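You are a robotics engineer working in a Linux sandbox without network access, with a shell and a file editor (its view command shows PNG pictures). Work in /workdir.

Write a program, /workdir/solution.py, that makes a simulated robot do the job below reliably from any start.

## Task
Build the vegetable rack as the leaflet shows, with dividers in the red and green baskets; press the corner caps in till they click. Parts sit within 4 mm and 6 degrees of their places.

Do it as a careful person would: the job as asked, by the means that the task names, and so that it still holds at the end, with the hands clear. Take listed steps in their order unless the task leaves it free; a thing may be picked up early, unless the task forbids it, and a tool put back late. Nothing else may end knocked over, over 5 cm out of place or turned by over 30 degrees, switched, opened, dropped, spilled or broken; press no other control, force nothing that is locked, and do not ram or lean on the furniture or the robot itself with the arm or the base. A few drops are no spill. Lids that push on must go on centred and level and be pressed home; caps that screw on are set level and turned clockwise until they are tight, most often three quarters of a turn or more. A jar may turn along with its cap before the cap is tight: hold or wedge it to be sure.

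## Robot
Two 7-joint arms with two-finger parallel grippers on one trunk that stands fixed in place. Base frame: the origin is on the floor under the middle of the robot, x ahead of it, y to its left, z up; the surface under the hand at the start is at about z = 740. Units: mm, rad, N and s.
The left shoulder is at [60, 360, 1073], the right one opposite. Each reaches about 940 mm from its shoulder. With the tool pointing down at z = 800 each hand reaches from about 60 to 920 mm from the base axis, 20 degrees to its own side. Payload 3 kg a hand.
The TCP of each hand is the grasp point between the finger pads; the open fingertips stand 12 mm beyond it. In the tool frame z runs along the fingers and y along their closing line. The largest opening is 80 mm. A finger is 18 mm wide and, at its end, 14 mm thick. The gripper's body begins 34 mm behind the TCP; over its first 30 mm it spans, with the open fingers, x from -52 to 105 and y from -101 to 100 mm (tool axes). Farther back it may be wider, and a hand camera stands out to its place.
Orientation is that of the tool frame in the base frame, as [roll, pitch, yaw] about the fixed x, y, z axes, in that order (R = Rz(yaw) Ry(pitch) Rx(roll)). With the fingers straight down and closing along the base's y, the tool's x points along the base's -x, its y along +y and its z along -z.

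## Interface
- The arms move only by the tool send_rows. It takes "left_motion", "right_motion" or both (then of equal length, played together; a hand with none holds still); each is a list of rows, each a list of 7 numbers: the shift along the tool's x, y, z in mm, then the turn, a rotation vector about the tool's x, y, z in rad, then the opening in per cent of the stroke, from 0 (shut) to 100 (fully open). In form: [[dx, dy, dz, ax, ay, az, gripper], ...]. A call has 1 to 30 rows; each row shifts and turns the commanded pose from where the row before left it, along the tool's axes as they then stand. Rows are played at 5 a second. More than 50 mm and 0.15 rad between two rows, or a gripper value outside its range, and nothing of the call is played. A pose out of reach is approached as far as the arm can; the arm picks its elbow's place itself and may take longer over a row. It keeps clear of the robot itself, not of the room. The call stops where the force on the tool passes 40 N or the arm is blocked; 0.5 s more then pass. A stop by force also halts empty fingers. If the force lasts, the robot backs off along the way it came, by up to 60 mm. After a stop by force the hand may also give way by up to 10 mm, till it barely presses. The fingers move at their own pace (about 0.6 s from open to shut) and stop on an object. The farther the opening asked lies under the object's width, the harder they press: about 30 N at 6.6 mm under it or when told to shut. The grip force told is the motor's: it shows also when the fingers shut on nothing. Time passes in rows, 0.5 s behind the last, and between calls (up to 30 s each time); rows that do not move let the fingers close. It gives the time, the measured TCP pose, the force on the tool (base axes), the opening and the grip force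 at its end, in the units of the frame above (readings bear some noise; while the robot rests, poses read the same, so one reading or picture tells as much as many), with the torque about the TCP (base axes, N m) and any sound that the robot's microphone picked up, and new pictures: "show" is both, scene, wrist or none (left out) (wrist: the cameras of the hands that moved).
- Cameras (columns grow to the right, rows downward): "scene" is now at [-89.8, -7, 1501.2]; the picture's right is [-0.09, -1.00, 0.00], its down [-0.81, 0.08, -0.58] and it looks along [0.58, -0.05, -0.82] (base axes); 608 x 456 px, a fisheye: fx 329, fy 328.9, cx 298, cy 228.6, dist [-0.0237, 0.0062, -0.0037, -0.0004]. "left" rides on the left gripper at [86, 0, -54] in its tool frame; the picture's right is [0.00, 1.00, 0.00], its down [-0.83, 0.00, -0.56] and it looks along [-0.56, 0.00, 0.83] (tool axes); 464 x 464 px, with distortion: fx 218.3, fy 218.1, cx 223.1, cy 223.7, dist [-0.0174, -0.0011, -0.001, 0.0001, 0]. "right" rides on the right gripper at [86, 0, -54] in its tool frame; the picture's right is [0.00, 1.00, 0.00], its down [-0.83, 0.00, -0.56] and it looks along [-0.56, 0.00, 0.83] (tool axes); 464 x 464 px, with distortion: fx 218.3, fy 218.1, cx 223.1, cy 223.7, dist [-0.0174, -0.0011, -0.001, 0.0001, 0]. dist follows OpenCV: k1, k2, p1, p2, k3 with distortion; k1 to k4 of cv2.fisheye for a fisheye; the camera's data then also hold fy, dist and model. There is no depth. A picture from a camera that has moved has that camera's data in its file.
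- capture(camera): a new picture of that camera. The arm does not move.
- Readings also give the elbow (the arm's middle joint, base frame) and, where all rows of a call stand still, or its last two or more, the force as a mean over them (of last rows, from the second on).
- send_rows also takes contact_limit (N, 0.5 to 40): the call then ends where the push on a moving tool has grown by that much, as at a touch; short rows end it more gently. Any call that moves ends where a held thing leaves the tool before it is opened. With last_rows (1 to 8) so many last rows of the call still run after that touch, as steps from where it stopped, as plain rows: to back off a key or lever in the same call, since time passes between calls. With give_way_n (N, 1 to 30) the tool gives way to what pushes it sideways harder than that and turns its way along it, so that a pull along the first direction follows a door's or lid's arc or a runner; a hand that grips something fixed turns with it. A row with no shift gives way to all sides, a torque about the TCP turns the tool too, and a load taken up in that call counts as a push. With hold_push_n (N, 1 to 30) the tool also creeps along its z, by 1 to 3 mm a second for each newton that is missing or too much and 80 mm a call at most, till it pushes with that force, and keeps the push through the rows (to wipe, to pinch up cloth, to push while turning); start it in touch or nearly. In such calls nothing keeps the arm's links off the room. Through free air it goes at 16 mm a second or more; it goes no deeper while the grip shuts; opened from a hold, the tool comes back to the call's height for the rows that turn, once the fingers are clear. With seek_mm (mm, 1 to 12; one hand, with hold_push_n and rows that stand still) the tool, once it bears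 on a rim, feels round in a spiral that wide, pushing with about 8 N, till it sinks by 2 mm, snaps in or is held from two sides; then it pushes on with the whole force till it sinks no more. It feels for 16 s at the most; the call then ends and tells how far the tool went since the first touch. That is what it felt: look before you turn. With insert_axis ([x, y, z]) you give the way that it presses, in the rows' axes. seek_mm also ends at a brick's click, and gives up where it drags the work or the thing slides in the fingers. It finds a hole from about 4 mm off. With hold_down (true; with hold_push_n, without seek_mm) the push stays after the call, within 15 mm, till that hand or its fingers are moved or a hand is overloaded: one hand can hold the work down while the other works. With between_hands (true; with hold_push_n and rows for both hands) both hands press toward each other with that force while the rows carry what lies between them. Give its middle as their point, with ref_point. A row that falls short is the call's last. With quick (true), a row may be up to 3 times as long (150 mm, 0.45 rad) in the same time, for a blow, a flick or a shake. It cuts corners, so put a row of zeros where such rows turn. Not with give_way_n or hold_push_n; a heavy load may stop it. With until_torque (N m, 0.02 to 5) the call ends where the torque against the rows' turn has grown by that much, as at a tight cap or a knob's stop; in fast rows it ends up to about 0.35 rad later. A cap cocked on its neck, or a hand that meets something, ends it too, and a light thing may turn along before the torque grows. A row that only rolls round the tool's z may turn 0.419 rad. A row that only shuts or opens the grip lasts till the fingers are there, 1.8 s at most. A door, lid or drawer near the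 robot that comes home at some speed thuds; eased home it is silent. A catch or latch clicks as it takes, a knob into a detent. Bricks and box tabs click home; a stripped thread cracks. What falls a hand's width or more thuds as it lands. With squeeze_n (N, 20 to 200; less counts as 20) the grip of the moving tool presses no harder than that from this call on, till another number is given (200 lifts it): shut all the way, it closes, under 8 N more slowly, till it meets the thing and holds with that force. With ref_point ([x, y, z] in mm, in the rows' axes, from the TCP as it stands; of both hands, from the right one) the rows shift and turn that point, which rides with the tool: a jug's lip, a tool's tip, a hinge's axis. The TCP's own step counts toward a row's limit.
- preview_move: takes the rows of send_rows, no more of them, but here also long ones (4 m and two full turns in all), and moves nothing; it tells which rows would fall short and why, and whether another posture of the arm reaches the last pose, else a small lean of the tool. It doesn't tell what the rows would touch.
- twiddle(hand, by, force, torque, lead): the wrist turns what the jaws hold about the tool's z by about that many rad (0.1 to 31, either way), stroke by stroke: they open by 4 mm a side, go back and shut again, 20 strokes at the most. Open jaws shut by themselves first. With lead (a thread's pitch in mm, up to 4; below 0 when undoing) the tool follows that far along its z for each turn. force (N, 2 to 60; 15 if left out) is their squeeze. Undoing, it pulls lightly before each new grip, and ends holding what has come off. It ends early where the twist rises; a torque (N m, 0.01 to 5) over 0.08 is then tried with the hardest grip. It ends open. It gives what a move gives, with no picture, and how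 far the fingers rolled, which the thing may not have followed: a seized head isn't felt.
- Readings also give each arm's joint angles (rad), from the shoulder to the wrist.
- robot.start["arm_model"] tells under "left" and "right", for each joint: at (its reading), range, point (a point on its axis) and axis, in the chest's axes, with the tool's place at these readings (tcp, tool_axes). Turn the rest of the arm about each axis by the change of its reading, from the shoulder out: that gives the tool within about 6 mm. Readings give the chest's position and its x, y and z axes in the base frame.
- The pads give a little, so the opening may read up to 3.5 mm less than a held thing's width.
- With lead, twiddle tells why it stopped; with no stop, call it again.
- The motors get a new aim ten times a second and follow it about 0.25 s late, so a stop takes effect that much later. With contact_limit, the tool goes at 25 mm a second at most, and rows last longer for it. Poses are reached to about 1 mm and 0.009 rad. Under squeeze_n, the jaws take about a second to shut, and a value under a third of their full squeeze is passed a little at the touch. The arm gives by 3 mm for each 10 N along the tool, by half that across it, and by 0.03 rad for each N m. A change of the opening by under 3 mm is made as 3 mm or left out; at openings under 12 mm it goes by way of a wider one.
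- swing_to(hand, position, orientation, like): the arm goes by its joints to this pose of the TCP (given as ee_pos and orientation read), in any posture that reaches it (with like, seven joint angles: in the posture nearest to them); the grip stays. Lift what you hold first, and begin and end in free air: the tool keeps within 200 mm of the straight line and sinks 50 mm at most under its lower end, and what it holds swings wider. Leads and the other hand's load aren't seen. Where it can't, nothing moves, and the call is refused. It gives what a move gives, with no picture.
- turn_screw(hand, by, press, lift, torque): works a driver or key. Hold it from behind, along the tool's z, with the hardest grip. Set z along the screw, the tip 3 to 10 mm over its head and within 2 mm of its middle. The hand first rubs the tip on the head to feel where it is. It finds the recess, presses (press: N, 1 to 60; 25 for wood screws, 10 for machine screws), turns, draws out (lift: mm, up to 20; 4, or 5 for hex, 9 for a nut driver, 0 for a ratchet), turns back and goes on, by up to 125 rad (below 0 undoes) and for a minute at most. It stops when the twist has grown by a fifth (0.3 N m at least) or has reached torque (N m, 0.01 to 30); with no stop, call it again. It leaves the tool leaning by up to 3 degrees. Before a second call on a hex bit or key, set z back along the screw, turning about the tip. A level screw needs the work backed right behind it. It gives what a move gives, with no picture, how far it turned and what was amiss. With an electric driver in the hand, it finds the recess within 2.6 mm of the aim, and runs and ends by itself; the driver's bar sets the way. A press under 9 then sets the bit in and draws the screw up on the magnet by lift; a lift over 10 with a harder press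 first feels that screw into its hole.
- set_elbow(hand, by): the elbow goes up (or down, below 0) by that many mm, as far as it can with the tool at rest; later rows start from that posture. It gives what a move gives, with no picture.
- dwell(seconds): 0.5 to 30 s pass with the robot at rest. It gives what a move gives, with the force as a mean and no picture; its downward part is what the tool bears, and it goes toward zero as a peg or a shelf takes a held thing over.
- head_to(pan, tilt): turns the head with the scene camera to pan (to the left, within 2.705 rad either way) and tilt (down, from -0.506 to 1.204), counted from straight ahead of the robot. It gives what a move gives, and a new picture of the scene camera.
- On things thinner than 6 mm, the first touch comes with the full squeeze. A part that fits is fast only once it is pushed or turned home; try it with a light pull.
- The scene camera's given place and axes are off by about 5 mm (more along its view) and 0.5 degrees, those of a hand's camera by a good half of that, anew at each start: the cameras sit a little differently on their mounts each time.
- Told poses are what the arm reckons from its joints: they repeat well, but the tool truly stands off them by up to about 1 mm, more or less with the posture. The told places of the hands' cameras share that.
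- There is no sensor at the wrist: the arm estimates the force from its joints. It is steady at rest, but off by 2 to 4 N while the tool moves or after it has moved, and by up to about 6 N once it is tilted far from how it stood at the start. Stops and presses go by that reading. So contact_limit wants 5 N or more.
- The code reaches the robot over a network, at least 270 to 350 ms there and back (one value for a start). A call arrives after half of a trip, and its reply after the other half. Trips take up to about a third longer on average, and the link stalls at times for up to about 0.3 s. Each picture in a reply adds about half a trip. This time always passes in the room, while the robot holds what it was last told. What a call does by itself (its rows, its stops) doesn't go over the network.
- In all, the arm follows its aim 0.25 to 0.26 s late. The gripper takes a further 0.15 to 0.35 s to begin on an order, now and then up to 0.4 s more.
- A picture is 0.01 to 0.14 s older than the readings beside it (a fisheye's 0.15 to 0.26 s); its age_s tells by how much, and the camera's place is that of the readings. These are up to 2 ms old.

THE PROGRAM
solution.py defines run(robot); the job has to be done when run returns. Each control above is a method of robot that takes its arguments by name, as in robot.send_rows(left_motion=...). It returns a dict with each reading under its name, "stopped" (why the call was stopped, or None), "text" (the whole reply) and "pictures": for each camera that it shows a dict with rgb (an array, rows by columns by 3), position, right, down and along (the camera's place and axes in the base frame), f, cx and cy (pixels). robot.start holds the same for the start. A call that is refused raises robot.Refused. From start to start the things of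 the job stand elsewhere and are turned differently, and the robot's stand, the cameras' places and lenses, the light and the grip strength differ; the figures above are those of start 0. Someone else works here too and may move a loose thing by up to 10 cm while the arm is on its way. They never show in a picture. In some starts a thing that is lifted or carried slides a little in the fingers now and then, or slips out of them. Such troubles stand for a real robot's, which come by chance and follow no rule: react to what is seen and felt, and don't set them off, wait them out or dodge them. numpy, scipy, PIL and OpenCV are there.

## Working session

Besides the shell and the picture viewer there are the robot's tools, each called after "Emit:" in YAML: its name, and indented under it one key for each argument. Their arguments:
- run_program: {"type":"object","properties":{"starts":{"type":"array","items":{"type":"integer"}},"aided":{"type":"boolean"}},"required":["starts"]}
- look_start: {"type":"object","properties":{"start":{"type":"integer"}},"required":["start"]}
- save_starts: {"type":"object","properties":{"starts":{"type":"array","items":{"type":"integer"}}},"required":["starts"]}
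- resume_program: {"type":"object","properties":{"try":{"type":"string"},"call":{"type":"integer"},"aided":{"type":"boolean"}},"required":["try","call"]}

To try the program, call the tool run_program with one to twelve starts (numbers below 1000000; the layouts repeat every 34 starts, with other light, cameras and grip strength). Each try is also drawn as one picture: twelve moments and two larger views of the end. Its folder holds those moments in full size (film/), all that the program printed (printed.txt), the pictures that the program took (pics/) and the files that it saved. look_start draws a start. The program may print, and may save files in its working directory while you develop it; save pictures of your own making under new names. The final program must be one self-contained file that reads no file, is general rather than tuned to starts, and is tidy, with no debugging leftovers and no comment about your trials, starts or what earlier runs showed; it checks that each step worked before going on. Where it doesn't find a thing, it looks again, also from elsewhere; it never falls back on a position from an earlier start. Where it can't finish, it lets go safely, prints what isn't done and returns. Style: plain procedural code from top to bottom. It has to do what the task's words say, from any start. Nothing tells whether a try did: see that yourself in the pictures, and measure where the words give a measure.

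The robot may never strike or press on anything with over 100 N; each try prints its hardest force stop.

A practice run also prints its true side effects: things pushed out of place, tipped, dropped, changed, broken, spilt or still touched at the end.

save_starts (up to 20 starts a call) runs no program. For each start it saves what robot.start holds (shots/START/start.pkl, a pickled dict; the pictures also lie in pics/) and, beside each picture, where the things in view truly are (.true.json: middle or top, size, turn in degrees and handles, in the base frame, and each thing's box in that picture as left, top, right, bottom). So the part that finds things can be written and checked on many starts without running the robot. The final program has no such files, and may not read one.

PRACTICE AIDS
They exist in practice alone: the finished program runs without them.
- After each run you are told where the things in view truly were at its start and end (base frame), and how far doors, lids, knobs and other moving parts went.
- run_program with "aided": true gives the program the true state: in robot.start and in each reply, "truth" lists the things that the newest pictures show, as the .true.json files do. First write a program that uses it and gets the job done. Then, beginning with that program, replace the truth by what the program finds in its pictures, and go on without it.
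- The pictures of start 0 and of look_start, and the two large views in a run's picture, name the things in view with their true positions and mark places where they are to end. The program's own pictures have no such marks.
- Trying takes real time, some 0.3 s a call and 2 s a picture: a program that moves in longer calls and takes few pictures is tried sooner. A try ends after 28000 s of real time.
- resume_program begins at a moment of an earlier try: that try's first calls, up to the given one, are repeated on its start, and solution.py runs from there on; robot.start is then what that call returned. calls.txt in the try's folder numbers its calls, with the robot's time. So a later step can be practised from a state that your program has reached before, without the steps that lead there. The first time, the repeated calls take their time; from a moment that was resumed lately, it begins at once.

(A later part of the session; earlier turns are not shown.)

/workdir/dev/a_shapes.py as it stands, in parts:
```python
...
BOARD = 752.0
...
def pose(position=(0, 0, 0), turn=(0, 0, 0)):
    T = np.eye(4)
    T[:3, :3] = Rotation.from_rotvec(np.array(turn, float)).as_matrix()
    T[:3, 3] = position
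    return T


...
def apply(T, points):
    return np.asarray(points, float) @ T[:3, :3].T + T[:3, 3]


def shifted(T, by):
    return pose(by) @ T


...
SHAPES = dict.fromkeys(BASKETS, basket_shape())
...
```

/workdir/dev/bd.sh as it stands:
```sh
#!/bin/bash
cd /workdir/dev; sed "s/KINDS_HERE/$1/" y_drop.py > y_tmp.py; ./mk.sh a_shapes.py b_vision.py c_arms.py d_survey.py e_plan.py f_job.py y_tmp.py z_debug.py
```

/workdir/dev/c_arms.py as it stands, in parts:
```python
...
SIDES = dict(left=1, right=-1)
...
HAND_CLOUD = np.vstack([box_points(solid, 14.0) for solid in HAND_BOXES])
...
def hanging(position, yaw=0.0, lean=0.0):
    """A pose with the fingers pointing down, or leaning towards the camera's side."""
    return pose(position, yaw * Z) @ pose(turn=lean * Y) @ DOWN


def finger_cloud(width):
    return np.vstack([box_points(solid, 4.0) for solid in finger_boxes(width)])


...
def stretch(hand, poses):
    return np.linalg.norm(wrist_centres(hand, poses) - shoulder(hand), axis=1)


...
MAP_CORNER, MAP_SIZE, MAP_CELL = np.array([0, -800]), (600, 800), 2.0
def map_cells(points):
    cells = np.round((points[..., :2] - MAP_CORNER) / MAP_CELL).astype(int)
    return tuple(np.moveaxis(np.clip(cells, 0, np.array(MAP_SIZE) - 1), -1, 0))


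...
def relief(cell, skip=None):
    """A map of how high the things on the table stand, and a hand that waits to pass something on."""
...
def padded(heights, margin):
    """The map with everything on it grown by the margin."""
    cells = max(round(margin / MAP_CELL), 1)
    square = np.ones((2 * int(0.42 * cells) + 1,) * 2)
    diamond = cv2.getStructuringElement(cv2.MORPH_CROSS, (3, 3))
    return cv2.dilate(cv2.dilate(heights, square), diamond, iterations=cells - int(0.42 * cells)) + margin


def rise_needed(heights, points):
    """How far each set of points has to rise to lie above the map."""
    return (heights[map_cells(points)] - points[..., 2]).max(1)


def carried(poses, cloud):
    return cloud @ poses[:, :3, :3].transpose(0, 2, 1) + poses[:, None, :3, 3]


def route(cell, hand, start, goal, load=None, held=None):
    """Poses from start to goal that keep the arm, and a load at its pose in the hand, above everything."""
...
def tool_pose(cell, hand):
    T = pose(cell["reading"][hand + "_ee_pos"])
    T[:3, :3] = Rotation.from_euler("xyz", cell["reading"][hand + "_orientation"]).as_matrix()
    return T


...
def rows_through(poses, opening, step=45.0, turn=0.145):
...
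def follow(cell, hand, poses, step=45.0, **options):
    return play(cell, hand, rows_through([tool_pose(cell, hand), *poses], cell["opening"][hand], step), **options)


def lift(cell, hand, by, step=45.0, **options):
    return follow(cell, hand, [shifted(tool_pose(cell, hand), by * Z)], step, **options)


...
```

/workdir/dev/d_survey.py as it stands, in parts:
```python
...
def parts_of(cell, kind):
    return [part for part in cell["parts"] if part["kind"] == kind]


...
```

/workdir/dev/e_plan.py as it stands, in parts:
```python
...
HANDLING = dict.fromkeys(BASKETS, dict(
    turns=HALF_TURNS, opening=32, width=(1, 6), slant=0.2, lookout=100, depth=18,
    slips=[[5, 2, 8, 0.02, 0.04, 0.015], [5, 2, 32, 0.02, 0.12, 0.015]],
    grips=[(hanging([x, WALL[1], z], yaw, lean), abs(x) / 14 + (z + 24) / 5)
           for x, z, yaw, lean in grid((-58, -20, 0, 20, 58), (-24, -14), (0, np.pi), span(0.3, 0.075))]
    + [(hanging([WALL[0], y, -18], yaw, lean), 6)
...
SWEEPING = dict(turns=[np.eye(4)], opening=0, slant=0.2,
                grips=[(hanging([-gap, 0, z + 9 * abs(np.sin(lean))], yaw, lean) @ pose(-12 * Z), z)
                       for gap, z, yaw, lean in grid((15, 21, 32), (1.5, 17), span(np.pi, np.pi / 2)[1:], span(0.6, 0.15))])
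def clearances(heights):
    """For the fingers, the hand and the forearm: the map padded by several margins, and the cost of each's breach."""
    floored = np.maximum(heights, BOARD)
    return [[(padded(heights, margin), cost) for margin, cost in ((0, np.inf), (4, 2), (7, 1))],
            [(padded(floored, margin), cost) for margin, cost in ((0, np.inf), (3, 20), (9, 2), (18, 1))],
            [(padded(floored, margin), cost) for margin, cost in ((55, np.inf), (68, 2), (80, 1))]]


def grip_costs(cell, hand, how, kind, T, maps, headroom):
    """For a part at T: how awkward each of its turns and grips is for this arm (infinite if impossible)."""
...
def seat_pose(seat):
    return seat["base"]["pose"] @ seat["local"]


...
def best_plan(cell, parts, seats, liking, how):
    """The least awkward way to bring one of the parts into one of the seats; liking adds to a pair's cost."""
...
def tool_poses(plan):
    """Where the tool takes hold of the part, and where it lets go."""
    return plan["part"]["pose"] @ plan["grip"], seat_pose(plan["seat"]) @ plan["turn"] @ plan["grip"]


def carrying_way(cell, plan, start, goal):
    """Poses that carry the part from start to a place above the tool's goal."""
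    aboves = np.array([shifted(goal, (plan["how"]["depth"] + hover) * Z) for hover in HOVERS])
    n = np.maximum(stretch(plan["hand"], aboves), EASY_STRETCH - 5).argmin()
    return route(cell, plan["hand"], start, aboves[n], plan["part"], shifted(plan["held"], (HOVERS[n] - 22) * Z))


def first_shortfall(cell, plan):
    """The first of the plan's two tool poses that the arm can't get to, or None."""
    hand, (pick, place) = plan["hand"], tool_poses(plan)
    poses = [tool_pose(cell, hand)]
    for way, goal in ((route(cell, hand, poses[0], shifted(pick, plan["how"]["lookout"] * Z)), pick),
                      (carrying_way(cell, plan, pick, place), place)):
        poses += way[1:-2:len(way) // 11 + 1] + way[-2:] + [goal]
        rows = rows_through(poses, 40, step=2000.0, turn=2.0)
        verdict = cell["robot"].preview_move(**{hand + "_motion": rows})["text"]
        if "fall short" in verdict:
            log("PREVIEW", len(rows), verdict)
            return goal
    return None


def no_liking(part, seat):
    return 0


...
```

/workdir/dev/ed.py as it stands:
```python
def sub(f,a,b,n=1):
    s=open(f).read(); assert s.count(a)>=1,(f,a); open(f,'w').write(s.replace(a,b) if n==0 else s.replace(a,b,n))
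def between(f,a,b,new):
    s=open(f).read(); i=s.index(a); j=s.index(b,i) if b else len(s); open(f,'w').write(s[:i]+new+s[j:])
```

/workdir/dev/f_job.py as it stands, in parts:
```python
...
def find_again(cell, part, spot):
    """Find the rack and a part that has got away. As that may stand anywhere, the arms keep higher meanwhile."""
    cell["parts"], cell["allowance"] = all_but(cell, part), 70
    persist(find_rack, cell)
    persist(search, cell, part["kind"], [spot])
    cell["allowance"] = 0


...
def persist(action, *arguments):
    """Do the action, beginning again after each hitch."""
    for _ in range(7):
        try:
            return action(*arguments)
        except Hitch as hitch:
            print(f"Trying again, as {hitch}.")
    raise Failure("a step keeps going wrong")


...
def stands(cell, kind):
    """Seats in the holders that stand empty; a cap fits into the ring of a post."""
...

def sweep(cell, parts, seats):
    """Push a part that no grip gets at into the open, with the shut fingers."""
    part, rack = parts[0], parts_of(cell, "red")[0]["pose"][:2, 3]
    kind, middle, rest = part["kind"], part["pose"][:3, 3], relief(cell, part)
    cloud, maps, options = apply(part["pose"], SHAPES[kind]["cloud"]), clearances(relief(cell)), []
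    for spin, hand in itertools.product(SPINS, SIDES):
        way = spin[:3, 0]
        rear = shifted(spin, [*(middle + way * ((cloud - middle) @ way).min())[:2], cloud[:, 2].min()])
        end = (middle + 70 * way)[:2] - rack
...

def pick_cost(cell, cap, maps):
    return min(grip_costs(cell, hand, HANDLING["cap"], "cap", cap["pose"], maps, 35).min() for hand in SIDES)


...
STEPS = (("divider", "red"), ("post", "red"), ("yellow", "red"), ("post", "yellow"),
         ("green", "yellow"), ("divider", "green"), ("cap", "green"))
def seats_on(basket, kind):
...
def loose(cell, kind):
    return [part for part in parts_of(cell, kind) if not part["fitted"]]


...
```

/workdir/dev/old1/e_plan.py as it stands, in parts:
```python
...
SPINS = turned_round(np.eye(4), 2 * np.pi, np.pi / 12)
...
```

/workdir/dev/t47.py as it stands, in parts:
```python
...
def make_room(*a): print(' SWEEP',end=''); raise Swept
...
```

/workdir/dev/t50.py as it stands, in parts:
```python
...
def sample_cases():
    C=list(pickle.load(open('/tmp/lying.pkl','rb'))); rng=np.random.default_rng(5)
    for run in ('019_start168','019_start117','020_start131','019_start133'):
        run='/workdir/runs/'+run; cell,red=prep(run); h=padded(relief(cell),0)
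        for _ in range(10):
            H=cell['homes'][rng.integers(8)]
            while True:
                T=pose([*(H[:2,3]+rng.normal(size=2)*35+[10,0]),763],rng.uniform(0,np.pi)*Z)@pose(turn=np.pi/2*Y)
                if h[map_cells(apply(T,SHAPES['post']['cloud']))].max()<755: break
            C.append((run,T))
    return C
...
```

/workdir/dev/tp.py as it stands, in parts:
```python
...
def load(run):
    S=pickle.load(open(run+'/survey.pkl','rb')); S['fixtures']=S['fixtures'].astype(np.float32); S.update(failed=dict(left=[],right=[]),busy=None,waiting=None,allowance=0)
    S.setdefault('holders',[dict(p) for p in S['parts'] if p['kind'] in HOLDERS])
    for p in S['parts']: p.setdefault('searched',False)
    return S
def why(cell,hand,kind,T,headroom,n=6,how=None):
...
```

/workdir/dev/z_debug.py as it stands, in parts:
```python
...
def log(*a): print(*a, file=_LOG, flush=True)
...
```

```bash
cd /workdir/dev; cat > t52.py <<'E'
from tp import *
import tp,sys
def built(run,upto=6):
    cell=load(run)
    for kind,carrier in STEPS[:upto]:
        ps=loose(cell,kind)
        for p,s in zip(ps,seats_on(parts_of(cell,carrier)[0],kind)): p['pose']=seat_pose(s); p['fitted']=True
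    return cell
if __name__=='__main__':
    cell=built('../runs/024_start151'); caps=parts_of(cell,'cap')
    for p,s in zip(caps[:3],seats_on(parts_of(cell,'green')[0],'cap')): p['pose']=seat_pose(s); p['fitted']=True
    cap=caps[3]; cap['pose']=pose([577.4,-199.8,764.3],np.pi/2*Y); cap['searched']=True
    maps=clearances(relief(cell)); way=-Y
    rear=pose([577.4,-185,752],-np.pi/2*Z)
    for hand in SIDES:
        c=grip_costs(cell,hand,SWEEPING,'cap',rear,maps,0)[0]; o=np.argsort(c)[:4]; print(hand,c[o],[(rear@SWEEPING['grips'][i][0])[:3,2] for i in o])
        why(cell,hand,'cap',rear,0,3,SWEEPING)
E
python3 t52.py
```

```text
left [5.38 7.98 7.98 8.19] [array([ 0.43,  0.  , -0.9 ]), array([ 0.3 ,  0.  , -0.96]), array([ 0.3 ,  0.  , -0.96]), array([ 0.56,  0.  , -0.83])]
left True turn 0 grip 6 roll -2.34 lean [ 0.22 -0.21] strain/floor/fing/hand/arm [ -88.9  -12.5   -1.9  -23.8 -123.7]
left True turn 0 grip 15 roll -0.77 lean [0.21 0.22] strain/floor/fing/hand/arm [  -4.   -12.5   -2.   -18.5 -158.8]
left True turn 0 grip 51 roll -0.77 lean [0.21 0.22] strain/floor/fing/hand/arm [  -5.7  -28.   -17.5  -34.  -174.2]
right [4.08 4.8  5.07 5.79] [array([-0.  ,  0.56, -0.83]), array([ 0.43,  0.  , -0.9 ]), array([-0.  ,  0.56, -0.83]), array([-0.  ,  0.43, -0.9 ])]
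right True turn 0 grip 6 roll -2.79 lean [-0.1  -0.28] strain/floor/fing/hand/arm [-203.   -12.5   -1.9  -23.8 -117.9]
right True turn 0 grip 42 roll -2.79 lean [-0.1  -0.28] strain/floor/fing/hand/arm [-198.5  -28.   -17.4  -39.3 -133.3]
right True turn 0 grip 127 roll 0.37 lean [-0.16 -0.42] strain/floor/fing/hand/arm [-184.1  -28.   -25.   -10.  -113.1]
```

```bash
cd /workdir/dev; cat y_drop.py bd.sh; python3 - <<'E'
from ed import *
between('f_job.py','def sweep(cell, parts, seats):','def pick_cost(','''def openness(heights, level, enough):
    """A map of how far each spot is from anything that rises above the level."""
    return np.minimum(MAP_CELL * cv2.distanceTransform(np.uint8(heights < level), cv2.DIST_L2, 3), enough)


def sweeps(cell, part):
    """The hands and tool paths that can push the part, with the way that it goes; the most useful first."""
    kind, middle, rest = part["kind"], part["pose"][:3, 3], relief(cell, part)
    cloud, maps, options = apply(part["pose"], SHAPES[kind]["cloud"]), clearances(relief(cell)), []
    floor, rack = cloud[:, 2].min(), parts_of(cell, "red")[0]["pose"][:2, 3]
    room = openness(rest, floor + 25, 130) + openness(rest, floor + 5, 45)
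    for spin, hand in itertools.product(SPINS, SIDES):
        way = spin[:3, 0]
        rear, end = shifted(spin, [*(middle + way * ((cloud - middle) @ way).min())[:2], floor]), middle + 70 * way
        costs = grip_costs(cell, hand, SWEEPING, kind, rear, maps, 0)[0] - room[map_cells(end)] / 3
        costs += np.maximum(abs(end[:2] - rack + [75, 0]) - [135, 360], 0).sum() / 2
        if rise_needed(rest, cloud + np.arange(10, 80, 10)[:, None, None] * way).max() < 4:
            options += [(cost + z, hand, way, rear @ grip) for cost, (grip, z) in zip(costs, SWEEPING["grips"])
                        if np.isfinite(cost) and z < np.ptp(cloud[:, 2])]
    fingers, body = padded(rest, 0), padded(np.maximum(rest, BOARD), 3)
    for _, hand, way, start in sorted(options, key=lambda option: option[0]):
        path = np.array([shifted(start, gone * way) for gone in range(0, 101, 20)])
        if max(rise_needed(fingers, carried(path, finger_cloud(0))).max(),
               rise_needed(body, carried(path, HAND_CLOUD)).max()) < 0:
            yield hand, path, way


def sweep(cell, parts, seats):
    """Push a part that no grip gets at into the open, with the shut fingers."""
    for hand, path, way in itertools.islice(sweeps(cell, parts[0]), 60):
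        approach = route(cell, hand, tool_pose(cell, hand), shifted(path[0], 35 * Z))
        if falls_short(cell, hand, [*thinned(approach), path[0], path[-1]]):
            continue
        log("NOTE sweep", hand, way, path[0][:3, 3], path[0][:3, 2])
        make_room(cell, hand)
        cell["opening"][hand] = 0
        cell["failed"][hand].append(path[0])
        follow(cell, hand, approach[1:])
        with contextlib.suppress(Hitch):
            if not follow(cell, hand, [path[0]], 5.0, contact_limit=9):
                follow(cell, hand, [path[-1]], 5.0, contact_limit=9)
            lift(cell, hand, 50)
        find_again(cell, parts[0], parts[0]["pose"][:3, 3] + 70 * way)
        return True
    return False


''')
between('e_plan.py','def first_shortfall(','def no_liking','''def thinned(way):
    """Enough of a route's poses to stand for it in a preview."""
    return way[1:-2:len(way) // 11 + 1] + way[-2:]


def falls_short(cell, hand, poses):
    rows = rows_through([tool_pose(cell, hand), *poses], 40, step=2000.0, turn=2.0)
    return "fall short" in cell["robot"].preview_move(**{hand + "_motion": rows})["text"]


def first_shortfall(cell, plan):
    """The first of the plan's two tool poses that the arm can't get to, or None."""
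    hand, (pick, place), poses = plan["hand"], tool_poses(plan), []
    for way, goal in ((route(cell, hand, tool_pose(cell, hand), shifted(pick, plan["how"]["lookout"] * Z)), pick),
                      (carrying_way(cell, plan, pick, place), place)):
        poses += thinned(way) + [goal]
        if falls_short(cell, hand, poses):
            log("PREVIEW", len(poses))
            return goal
    return None


''')
sub('f_job.py','for _ in range(7):','for _ in range(10):')
E
cat > t53.py <<'E'
from t52 import *
rng=np.random.default_rng(int(sys.argv[2]))
import time
for trial in range(int(sys.argv[3])):
    cell=built(sys.argv[1]); caps=parts_of(cell,'cap'); seats=seats_on(parts_of(cell,'green')[0],'cap')
    for p,s in zip(caps[:3],seats): p['pose']=seat_pose(s); p['fitted']=True
    cap=caps[3]; cap['searched']=True; red=parts_of(cell,'red')[0]['pose'][:2,3]; h=padded(relief(cell,cap),0)
    while True:
        T=pose([*(red+[-30,0]+rng.uniform(-1,1,2)*[150,230]),764.5],rng.uniform(0,2*np.pi)*Z)@pose(turn=np.pi/2*Y)
        if h[map_cells(apply(T,SHAPES['cap']['cloud']))].max()<755: break
    cap['pose']=T; print((T[:2,3]-red).round(),T[:2,2].round(1),end=' ')
    for k in range(4):
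        p=best_plan(cell,[cap],seats[3:],no_liking,HANDLING['cap'])
        if np.isfinite(p['cost']): print('direct',round(p['cost'])); break
        p=best_plan(cell,[cap],stands(cell,'cap'),no_liking,HANDLING['cap'])
        if np.isfinite(p['cost']): print('ring',round(p['cost'])); break
        t=time.time(); o=next((o for o in sweeps(cell,cap) if stretch(o[0],np.array(route(cell,o[0],hanging([330,SIDES[o[0]]*670,1150],SIDES[o[0]]*.5),shifted(o[1][0],35*Z)))).max()<712),None)
        if o is None: print('FAIL'); break
        print('sweep',o[0],o[2][:2].round(1),round(time.time()-t,1),end=' '); cap['pose']=shifted(cap['pose'],70*o[2])
    else: print('FAIL4')
E
(python3 t53.py ../runs/024_start151 1 14 > o1.txt &  python3 t53.py ../runs/024_start153 2 14 > o2.txt; wait); cat o1.txt o2.txt
```

```text
# ======== development only: own drops ========
import random as _random
_DROP = dict(rng=None, todo=[], n={})
_KINDS = KINDS_HERE
_insert = insert
def insert(cell, plan):
    D, kind = _DROP, plan["part"]["kind"]
    if D["rng"] is None:
        D["rng"] = _random.Random(str(cell["robot"].start["left_ee_pos"]) + str(cell["robot"].start["pictures"]["scene"]["f"]))
        D["todo"] = [(k, D["rng"].randrange(KIT[k])) for k in _KINDS]
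    n = D["n"].get(kind, 0); D["n"][kind] = n + 1
    if (kind, n) in D["todo"] and plan["seat"]["base"]["kind"]:
        hand = plan["hand"]
        rows = rows_through(carrying_way(cell, plan, tool_pose(cell, hand), tool_over(plan, 0)), 0)
        k = D["rng"].randrange(1, max(2, int(0.7 * len(rows))))
        if D["rng"].random() < 0.7: k = D["rng"].randrange(3, 6)
        rows = rows[:k + 1]
        for row in rows[-3:]: row[6] = (plan["how"]["opening"] + 8) / 0.8
        cell["opening"][hand] = plan["how"]["opening"] + 8
        play(cell, hand, rows)
        log("NOTE own drop", kind, n, k, tool_pose(cell, hand)[:3, 3])
        set_jaws(cell, hand, 0)
        if not holds(cell, plan): raise Hitch("own drop")
    return _insert(cell, plan)
#!/bin/bash
cd /workdir/dev; sed "s/KINDS_HERE/$1/" y_drop.py > y_tmp.py; ./mk.sh a_shapes.py b_vision.py c_arms.py d_survey.py e_plan.py f_job.py y_tmp.py z_debug.py
[-26. 207.] [0.6 0.8] direct 26
[105. -87.] [-0.9  0.5] FAIL
[-172.  117.] [-1.  -0.2] sweep left [-1.  0.] 2.6 direct 28
[-81. 133.] [-0.3  0.9] direct 35
[ -44. -168.] [-0.8  0.6] sweep right [ 0.9 -0.5] 2.1 sweep right [-0.3 -1. ] 1.5 direct 26
[-119. -109.] [ 0. -1.] sweep right [-1.  0.] 2.6 direct 27
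[-96.  -7.] [ 1.  -0.1] FAIL
[108. 103.] [-1.  -0.3] FAIL
[ -97. -156.] [ 1.  -0.2] sweep right [ 0.5 -0.9] 2.2 direct 32
[ -25. -177.] [-0.7 -0.7] direct 31
[  56. -142.] [ 0.3 -0.9] direct 33
[ 78. 173.] [-1.   0.2] sweep left [-0.3  1. ] 1.4 direct 26
[ -98. -227.] [-0.6 -0.8] sweep right [-0.5 -0.9] 1.8 direct 26
[ 36. 154.] [-0.2  1. ] direct 33
[ 10. 215.] [-0.4 -0.9] sweep left [0. 1.] 2.4 direct 25
[ -63. -144.] [-0.6  0.8] sweep right [ 1.  -0.3] 2.5 sweep right [-1.  -0.3] 2.4 sweep right [ 0.5 -0.9] 2.5 direct 26
[-27. 180.] [ 0.2 -1. ] sweep left [0. 1.] 2.3 direct 25
[-85. 195.] [-1.   0.2] direct 27
[  28. -181.] [0.8 0.6] sweep right [-0. -1.] 2.1 direct 27
[-49. 180.] [-0.8 -0.7] sweep left [-0.3  1. ] 2.4 direct 25
[-43. 183.] [ 0.5 -0.9] sweep left [0. 1.] 2.4 direct 26
[-64. 218.] [-0.8 -0.5] sweep left [0.7 0.7] 2.3 direct 25
[-28. 214.] [0.1 1. ] direct 25
[-91. 196.] [ 0.2 -1. ] sweep left [0. 1.] 2.3 direct 26
[  68. -179.] [0.9 0.4] sweep right [-0.5 -0.9] 2.0 direct 27
[115. -25.] [-0.4  0.9] FAIL
[ -23. -227.] [0.6 0.8] sweep right [ 0.9 -0.5] 2.6 direct 26
[ 109. -203.] [0.3 1. ] sweep right [-0.7 -0.7] 2.0 direct 27
```

```bash
cd /workdir/dev; sed -i 's/if D\["rng"\].random() < 0.7: k/if D["rng"].random() < 0.3: k/; s/int(0.7 \* len(rows))/int(0.9 * len(rows))/' y_drop.py; ./bd.sh '["cap","cap"]'
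```

```text
built
```

Emit:
run_program:
  starts: [155,156,157,158,159,160,161,162]
  aided: true

```text
start 155: the program ran to its end; ended at 721 s after 305 calls; force stops 0; side effects: none; picture: runs/025_start155/film.png
truly, at the start (base frame, mm): yellow rack basket middle [570.0, 245.0, 777.0], turned -90.0 degrees; green rack basket middle [562.0, -284.0, 777.0], turned 83.0 degrees; rack post middle [435.0, 120.0, 800.0], turned -90.0 degrees; rack post middle [435.0, 185.0, 800.0], turned -90.0 degrees; rack post middle [365.0, 120.0, 800.0], turned -90.0 degrees; rack post middle [365.0, 185.0, 800.0], turned -90.0 degrees; rack post middle [435.0, -180.0, 800.0], turned -90.0 degrees; rack post middle [435.0, -245.0, 800.0], turned -90.0 degrees; rack post middle [365.0, -180.0, 800.0], turned -90.0 degrees; rack post middle [365.0, -245.0, 800.0], turned -90.0 degrees; basket divider middle [400.0, 45.0, 780.0], turned -90.0 degrees; basket divider middle [400.0, -5.0, 780.0], turned -90.0 degrees; basket divider middle [400.0, -55.0, 780.0], turned -90.0 degrees; basket divider middle [400.0, -105.0, 780.0], turned -90.0 degrees; corner cap middle [353.0, 282.0, 765.0], turned 141.0 degrees; corner cap middle [465.0, 322.0, 765.0], turned 122.0 degrees
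truly, at the end (base frame, mm): yellow rack basket middle [571.0, -31.0, 895.0], turned -90.0 degrees; green rack basket middle [571.0, -31.0, 1005.0], turned 90.0 degrees; rack post middle [513.0, 73.0, 840.0], turned -90.0 degrees; rack post middle [513.0, 72.0, 950.0], turned -90.0 degrees; rack post middle [512.0, -133.0, 840.0], turned -90.0 degrees; rack post middle [512.0, -133.0, 950.0], turned -105.0 degrees; rack post middle [628.0, -134.0, 950.0], turned -91.0 degrees; basket divider middle [571.0, 6.0, 1012.0], turned -90.0 degrees; basket divider middle [571.0, 6.0, 792.0], turned -90.0 degrees; basket divider middle [571.0, -67.0, 792.0], turned -90.0 degrees; basket divider middle [571.0, -66.0, 1012.0], turned -90.0 degrees; corner cap middle [629.0, 72.0, 1032.0], turned 139.0 degrees; corner cap middle [513.0, 73.0, 1032.0], turned 31.0 degrees; corner cap middle [512.0, -133.0, 1032.0], turned -164.0 degrees; corner cap middle [628.0, -134.0, 1032.0], turned -153.0 degrees; chai holder middle [430.0, 790.0, 749.0], turned -90.0 degrees
Trying again, as own drop.
The rack is built; 4 clicks were heard.

start 156: the program ran to its end; ended at 791 s after 335 calls; force stops 0; side effects: none; picture: runs/025_start156/film.png
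truly, at the start (base frame, mm): yellow rack basket middle [554.0, 350.0, 777.0], turned 98.0 degrees; green rack basket middle [611.0, -319.0, 777.0], turned 48.0 degrees; rack post middle [435.0, 170.0, 800.0], turned -90.0 degrees; rack post middle [435.0, 235.0, 800.0], turned -90.0 degrees; rack post middle [365.0, 170.0, 800.0], turned -90.0 degrees; rack post middle [365.0, 235.0, 800.0], turned -90.0 degrees; rack post middle [435.0, -130.0, 800.0], turned -90.0 degrees; rack post middle [435.0, -195.0, 800.0], turned -90.0 degrees; rack post middle [365.0, -130.0, 800.0], turned -90.0 degrees; rack post middle [365.0, -195.0, 800.0], turned -90.0 degrees; basket divider middle [400.0, 95.0, 780.0], turned -90.0 degrees; basket divider middle [400.0, 45.0, 780.0], turned -90.0 degrees; basket divider middle [400.0, -5.0, 780.0], turned -90.0 degrees; basket divider middle [400.0, -55.0, 780.0], turned -90.0 degrees; corner cap middle [334.0, 285.0, 765.0], turned 159.0 degrees; corner cap middle [305.0, 338.0, 751.0], turned -54.0 degrees
truly, at the end (base frame, mm): yellow rack basket middle [570.0, 20.0, 895.0], turned 90.0 degrees; green rack basket middle [570.0, 20.0, 1005.0], turned 90.0 degrees; rack post middle [512.0, 124.0, 840.0], turned -90.0 degrees; rack post middle [512.0, 123.0, 950.0], turned -90.0 degrees; rack post middle [628.0, 123.0, 950.0], turned -75.0 degrees; rack post middle [512.0, -82.0, 840.0], turned -90.0 degrees; rack post middle [512.0, -83.0, 950.0], turned -89.0 degrees; rack post middle [628.0, -83.0, 950.0], turned -90.0 degrees; basket divider middle [570.0, 57.0, 1012.0], turned -90.0 degrees; basket divider middle [571.0, 57.0, 792.0], turned -90.0 degrees; basket divider middle [570.0, -16.0, 1012.0], turned -90.0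 degrees; corner cap middle [628.0, -82.0, 1032.0], turned 129.0 degrees; corner cap middle [512.0, 123.0, 1032.0], turned 147.0 degrees; corner cap middle [628.0, 124.0, 1032.0], turned 18.0 degrees; corner cap middle [512.0, -83.0, 1032.0], turned 24.0 degrees; chai holder middle [430.0, 840.0, 749.0], turned -90.0 degrees
Trying again, as own drop.
The rack is built; 4 clicks were heard.

start 157: the program ran to its end; ended at 759 s after 315 calls; force stops 0; side effects: none; picture: runs/025_start157/film.png
truly, at the start (base frame, mm): yellow rack basket middle [638.0, 276.0, 777.0], turned 81.0 degrees; green rack basket middle [642.0, -444.0, 777.0], turned 4.0 degrees; rack post middle [485.0, 70.0, 800.0], turned -90.0 degrees; rack post middle [485.0, 135.0, 800.0], turned -90.0 degrees; rack post middle [415.0, 70.0, 800.0], turned -90.0 degrees; rack post middle [415.0, 135.0, 800.0], turned -90.0 degrees; rack post middle [485.0, -230.0, 800.0], turned -90.0 degrees; rack post middle [485.0, -295.0, 800.0], turned -90.0 degrees; rack post middle [415.0, -230.0, 800.0], turned -90.0 degrees; rack post middle [415.0, -295.0, 800.0], turned -90.0 degrees; basket divider middle [450.0, -5.0, 780.0], turned -90.0 degrees; basket divider middle [450.0, -55.0, 780.0], turned -90.0 degrees; basket divider middle [450.0, -105.0, 780.0], turned -90.0 degrees; basket divider middle [450.0, -155.0, 780.0], turned -90.0 degrees; corner cap middle [453.0, 251.0, 765.0], turned 14.0 degrees; corner cap middle [357.0, 194.0, 753.0], turned 116.0 degrees
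truly, at the end (base frame, mm): yellow rack basket middle [620.0, -79.0, 895.0], turned 90.0 degrees; green rack basket middle [620.0, -79.0, 1005.0], turned 90.0 degrees; rack post middle [562.0, 24.0, 950.0], turned -90.0 degrees; rack post middle [678.0, 24.0, 950.0], turned -90.0 degrees; rack post middle [562.0, 23.0, 840.0], turned -90.0 degrees; rack post middle [678.0, 24.0, 840.0], turned -76.0 degrees; rack post middle [563.0, -183.0, 840.0], turned -75.0 degrees; rack post middle [562.0, -182.0, 950.0], turned -75.0 degrees; basket divider middle [621.0, -42.0, 1012.0], turned -90.0 degrees; basket divider middle [619.0, -43.0, 792.0], turned -90.0 degrees; basket divider middle [621.0, -115.0, 792.0], turned -90.0 degrees; basket divider middle [620.0, -115.0, 1012.0], turned -90.0 degrees; corner cap middle [678.0, 24.0, 1032.0], turned 28.0 degrees; corner cap middle [678.0, -182.0, 1032.0], turned 72.0 degrees; corner cap middle [562.0, -182.0, 1032.0], turned 27.0 degrees; corner cap middle [562.0, 24.0, 1032.0], turned -173.0 degrees
Trying again, as own drop.
The rack is built; 4 clicks were heard.

start 158: the program ran to its end; ended at 1215 s after 457 calls; force stops 0; side effects: none; picture: runs/025_start158/film.png
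truly, at the start (base frame, mm): yellow rack basket middle [508.0, 291.0, 777.0], turned -6.0 degrees; green rack basket middle [544.0, -428.0, 777.0], turned 67.0 degrees; rack post middle [385.0, 70.0, 800.0], turned -90.0 degrees; rack post middle [385.0, 135.0, 800.0], turned -90.0 degrees; rack post middle [315.0, 70.0, 800.0], turned -90.0 degrees; rack post middle [315.0, 135.0, 800.0], turned -90.0 degrees; rack post middle [385.0, -230.0, 800.0], turned -90.0 degrees; rack post middle [385.0, -295.0, 800.0], turned -90.0 degrees; rack post middle [315.0, -230.0, 800.0], turned -90.0 degrees; rack post middle [315.0, -295.0, 800.0], turned -90.0 degrees; basket divider middle [350.0, -5.0, 780.0], turned -90.0 degrees; basket divider middle [350.0, -55.0, 780.0], turned -90.0 degrees; basket divider middle [350.0, -105.0, 780.0], turned -90.0 degrees; basket divider middle [350.0, -155.0, 780.0], turned -90.0 degrees; corner cap middle [353.0, 175.0, 765.0], turned -4.0 degrees; corner cap middle [255.0, -112.0, 753.0], turned 158.0 degrees
truly, at the end (base frame, mm): yellow rack basket middle [521.0, -81.0, 895.0], turned -90.0 degrees; green rack basket middle [521.0, -82.0, 1005.0], turned 90.0 degrees; rack post middle [462.0, 22.0, 840.0], turned -104.0 degrees; rack post middle [578.0, 23.0, 840.0], turned -90.0 degrees; rack post middle [463.0, 21.0, 950.0], turned -76.0 degrees; rack post middle [463.0, -184.0, 840.0], turned -90.0 degrees; rack post middle [463.0, -185.0, 950.0], turned -75.0 degrees; basket divider middle [521.0, -46.0, 1012.0], turned -90.0 degrees; basket divider middle [520.0, -44.0, 792.0], turned -90.0 degrees; basket divider middle [521.0, -117.0, 792.0], turned -90.0 degrees; basket divider middle [521.0, -118.0, 1012.0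], turned -90.0 degrees; corner cap middle [463.0, 21.0, 1032.0], turned -49.0 degrees; corner cap middle [579.0, 21.0, 1032.0], turned -135.0 degrees; corner cap middle [273.0, -447.0, 765.0], turned 155.0 degrees; chai holder middle [380.0, 740.0, 749.0], turned -90.0 degrees; enamel tumbler middle [545.0, 635.0, 778.0], turned -90.0 degrees
Trying again, as the left arm stopped: stopped in row 7 (left hand): the held thing left the tool; the commanded pose is now the measured one.
Trying again, as own drop.
Trying again, as own drop.
Stopped, as a cap can't be found. Not done: caps on the green basket.

start 159: the program ran to its end; ended at 775 s after 326 calls; force stops 0; side effects: none; picture: runs/025_start159/film.png
truly, at the start (base frame, mm): yellow rack basket middle [570.0, 245.0, 777.0], turned -90.0 degrees; green rack basket middle [632.0, -257.0, 777.0], turned 174.0 degrees; rack post middle [435.0, 120.0, 800.0], turned -90.0 degrees; rack post middle [435.0, 185.0, 800.0], turned -90.0 degrees; rack post middle [365.0, 120.0, 800.0], turned -90.0 degrees; rack post middle [365.0, 185.0, 800.0], turned -90.0 degrees; rack post middle [435.0, -180.0, 800.0], turned -90.0 degrees; rack post middle [435.0, -245.0, 800.0], turned -90.0 degrees; rack post middle [365.0, -180.0, 800.0], turned -90.0 degrees; rack post middle [365.0, -245.0, 800.0], turned -90.0 degrees; basket divider middle [400.0, 45.0, 780.0], turned -90.0 degrees; basket divider middle [400.0, -5.0, 780.0], turned -90.0 degrees; basket divider middle [400.0, -55.0, 780.0], turned -90.0 degrees; basket divider middle [400.0, -105.0, 780.0], turned -90.0 degrees; corner cap middle [469.0, 310.0, 765.0], turned 44.0 degrees; corner cap middle [350.0, 296.0, 765.0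], turned -147.0 degrees
truly, at the end (base frame, mm): yellow rack basket middle [571.0, -30.0, 895.0], turned -90.0 degrees; green rack basket middle [571.0, -30.0, 1005.0], turned -90.0 degrees; rack post middle [512.0, 73.0, 840.0], turned -90.0 degrees; rack post middle [629.0, 73.0, 840.0], turned -91.0 degrees; rack post middle [629.0, 73.0, 950.0], turned -76.0 degrees; rack post middle [513.0, 73.0, 950.0], turned -91.0 degrees; rack post middle [512.0, -133.0, 840.0], turned -90.0 degrees; rack post middle [512.0, -133.0, 950.0], turned -104.0 degrees; basket divider middle [571.0, 6.0, 1012.0], turned -90.0 degrees; basket divider middle [571.0, -66.0, 792.0], turned -90.0 degrees; basket divider middle [570.0, -66.0, 1012.0], turned -90.0 degrees; corner cap middle [513.0, 73.0, 1032.0], turned -37.0 degrees; corner cap middle [629.0, 73.0, 1032.0], turned 168.0 degrees; corner cap middle [629.0, -133.0, 1032.0], turned 75.0 degrees; corner cap middle [513.0, -133.0, 1032.0], turned -140.0 degrees; chai holder middle [430.0, 790.0, 749.0], turned -90.0 degrees
Trying again, as the cap wasn't seen where it had been.
Trying again, as own drop.
The rack is built; 4 clicks were heard.

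start 160: the program ran to its end; ended at 730 s after 302 calls; force stops 0; side effects: none; picture: runs/025_start160/film.png
truly, at the start (base frame, mm): yellow rack basket middle [620.0, 345.0, 777.0], turned -90.0 degrees; green rack basket middle [688.0, -265.0, 777.0], turned 179.0 degrees; rack post middle [485.0, 220.0, 800.0], turned -90.0 degrees; rack post middle [485.0, 285.0, 800.0], turned -90.0 degrees; rack post middle [415.0, 220.0, 800.0], turned -90.0 degrees; rack post middle [415.0, 285.0, 800.0], turned -90.0 degrees; rack post middle [485.0, -80.0, 800.0], turned -90.0 degrees; rack post middle [485.0, -145.0, 800.0], turned -90.0 degrees; rack post middle [415.0, -80.0, 800.0], turned -90.0 degrees; rack post middle [415.0, -145.0, 800.0], turned -90.0 degrees; basket divider middle [450.0, 145.0, 780.0], turned -90.0 degrees; basket divider middle [450.0, 95.0, 780.0], turned -90.0 degrees; basket divider middle [450.0, 45.0, 780.0], turned -90.0 degrees; basket divider middle [450.0, -5.0, 780.0], turned -90.0 degrees; corner cap middle [452.0, 394.0, 765.0], turned -90.0 degrees; corner cap middle [390.0, 380.0, 765.0], turned 2.0 degrees
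truly, at the end (base frame, mm): yellow rack basket middle [618.0, 70.0, 895.0], turned -90.0 degrees; green rack basket middle [619.0, 71.0, 1005.0], turned -90.0 degrees; rack post middle [560.0, 173.0, 840.0], turned -89.0 degrees; rack post middle [560.0, 173.0, 950.0], turned -90.0 degrees; rack post middle [676.0, 174.0, 950.0], turned -104.0 degrees; rack post middle [561.0, -33.0, 840.0], turned -75.0 degrees; rack post middle [561.0, -33.0, 950.0], turned -75.0 degrees; rack post middle [677.0, -32.0, 950.0], turned -104.0 degrees; basket divider middle [617.0, 107.0, 1012.0], turned -90.0 degrees; basket divider middle [618.0, 106.0, 792.0], turned -90.0 degrees; basket divider middle [618.0, 35.0, 1012.0], turned -90.0 degrees; corner cap middle [560.0, 173.0, 1032.0], turned -46.0 degrees; corner cap middle [676.0, 174.0, 1032.0], turned 3.0 degrees; corner cap middle [561.0, -33.0, 1032.0], turned 6.0 degrees; corner cap middle [677.0, -32.0, 1032.0], turned -134.0 degrees
Trying again, as own drop.
The rack is built; 4 clicks were heard.

start 161: the program ran to its end; ended at 770 s after 301 calls; force stops 0; side effects: vrack cap1 on the floor; picture: runs/025_start161/film.png
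truly, at the start (base frame, mm): yellow rack basket middle [570.0, 245.0, 777.0], turned -90.0 degrees; green rack basket middle [577.0, -336.0, 777.0], turned 101.0 degrees; rack post middle [435.0, 120.0, 800.0], turned -90.0 degrees; rack post middle [435.0, 185.0, 800.0], turned -90.0 degrees; rack post middle [365.0, 120.0, 800.0], turned -90.0 degrees; rack post middle [365.0, 185.0, 800.0], turned -90.0 degrees; rack post middle [435.0, -180.0, 800.0], turned -90.0 degrees; rack post middle [435.0, -245.0, 800.0], turned -90.0 degrees; rack post middle [365.0, -180.0, 800.0], turned -90.0 degrees; rack post middle [365.0, -245.0, 800.0], turned -90.0 degrees; basket divider middle [400.0, 45.0, 780.0], turned -90.0 degrees; basket divider middle [400.0, -5.0, 780.0], turned -90.0 degrees; basket divider middle [400.0, -55.0, 780.0], turned -90.0 degrees; basket divider middle [400.0, -105.0, 780.0], turned -90.0 degrees; corner cap middle [367.0, 348.0, 765.0], turned -170.0 degrees; corner cap middle [304.0, 207.0, 751.0], turned -92.0 degrees
truly, at the end (base frame, mm): yellow rack basket middle [571.0, -29.0, 895.0], turned -90.0 degrees; green rack basket middle [571.0, -29.0, 1005.0], turned 90.0 degrees; rack post middle [513.0, 73.0, 840.0], turned -90.0 degrees; rack post middle [629.0, 73.0, 840.0], turned -165.0 degrees; rack post middle [513.0, 74.0, 950.0], turned -91.0 degrees; rack post middle [513.0, -133.0, 840.0], turned -90.0 degrees; rack post middle [513.0, -132.0, 950.0], turned -104.0 degrees; basket divider middle [571.0, 7.0, 1012.0], turned -90.0 degrees; basket divider middle [572.0, 7.0, 792.0], turned -90.0 degrees; basket divider middle [571.0, -65.0, 1012.0], turned -90.0 degrees; corner cap middle [367.0, 348.0, 765.0],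 turned -170.0 degrees; corner cap middle [408.0, -284.0, 765.0], turned -84.0 degrees; corner cap middle [400.0, -415.0, 765.0], turned 151.0 degrees; chai holder middle [430.0, 790.0, 749.0], turned -90.0 degrees
Stopped, as a cap can't be found. Not done: caps on the green basket.

start 162: the program ran to its end; ended at 1039 s after 404 calls; force stops 0; side effects: none; picture: runs/025_start162/film.png
truly, at the start (base frame, mm): yellow rack basket middle [514.0, 208.0, 777.0], turned -100.0 degrees; green rack basket middle [556.0, -357.0, 777.0], turned 146.0 degrees; rack post middle [385.0, 70.0, 800.0], turned -90.0 degrees; rack post middle [385.0, 135.0, 800.0], turned -90.0 degrees; rack post middle [315.0, 70.0, 800.0], turned -90.0 degrees; rack post middle [315.0, 135.0, 800.0], turned -90.0 degrees; rack post middle [385.0, -230.0, 800.0], turned -90.0 degrees; rack post middle [385.0, -295.0, 800.0], turned -90.0 degrees; rack post middle [315.0, -230.0, 800.0], turned -90.0 degrees; rack post middle [315.0, -295.0, 800.0], turned -90.0 degrees; basket divider middle [350.0, -5.0, 780.0], turned -90.0 degrees; basket divider middle [350.0, -55.0, 780.0], turned -90.0 degrees; basket divider middle [350.0, -105.0, 780.0], turned -90.0 degrees; basket divider middle [350.0, -155.0, 780.0], turned -90.0 degrees; corner cap middle [250.0, 185.0, 753.0], turned 58.0 degrees; corner cap middle [281.0, 29.0, 765.0], turned -88.0 degrees
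truly, at the end (base frame, mm): yellow rack basket middle [521.0, -78.0, 895.0], turned -90.0 degrees; green rack basket middle [521.0, -78.0, 1005.0], turned -90.0 degrees; rack post middle [462.0, 24.0, 840.0], turned -105.0 degrees; rack post middle [463.0, 25.0, 950.0], turned -74.0 degrees; rack post middle [463.0, -181.0, 840.0], turned -91.0 degrees; rack post middle [463.0, -181.0, 950.0], turned -74.0 degrees; rack post middle [579.0, -181.0, 950.0], turned -59.0 degrees; basket divider middle [521.0, -114.0, 1012.0], turned -90.0 degrees; basket divider middle [521.0, -42.0, 792.0], turned -90.0 degrees; basket divider middle [521.0, -114.0, 792.0], turned -90.0 degrees; basket divider middle [521.0, -41.0, 1012.0], turned -90.0 degrees; corner cap middle [579.0, 25.0, 1032.0], turned 106.0 degrees; corner cap middle [463.0, 25.0, 1032.0], turned -118.0 degrees; corner cap middle [579.0, -181.0, 1032.0], turned -91.0 degrees; corner cap middle [463.0, -181.0, 1032.0], turned -38.0 degrees; chai holder middle [380.0, 740.0, 749.0], turned -90.0 degrees
Trying again, as own drop.
Trying again, as the cap wasn't gripped.
Trying again, as own drop.
Trying again, as the cap wasn't gripped.
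The rack is built; 4 clicks were heard.
```

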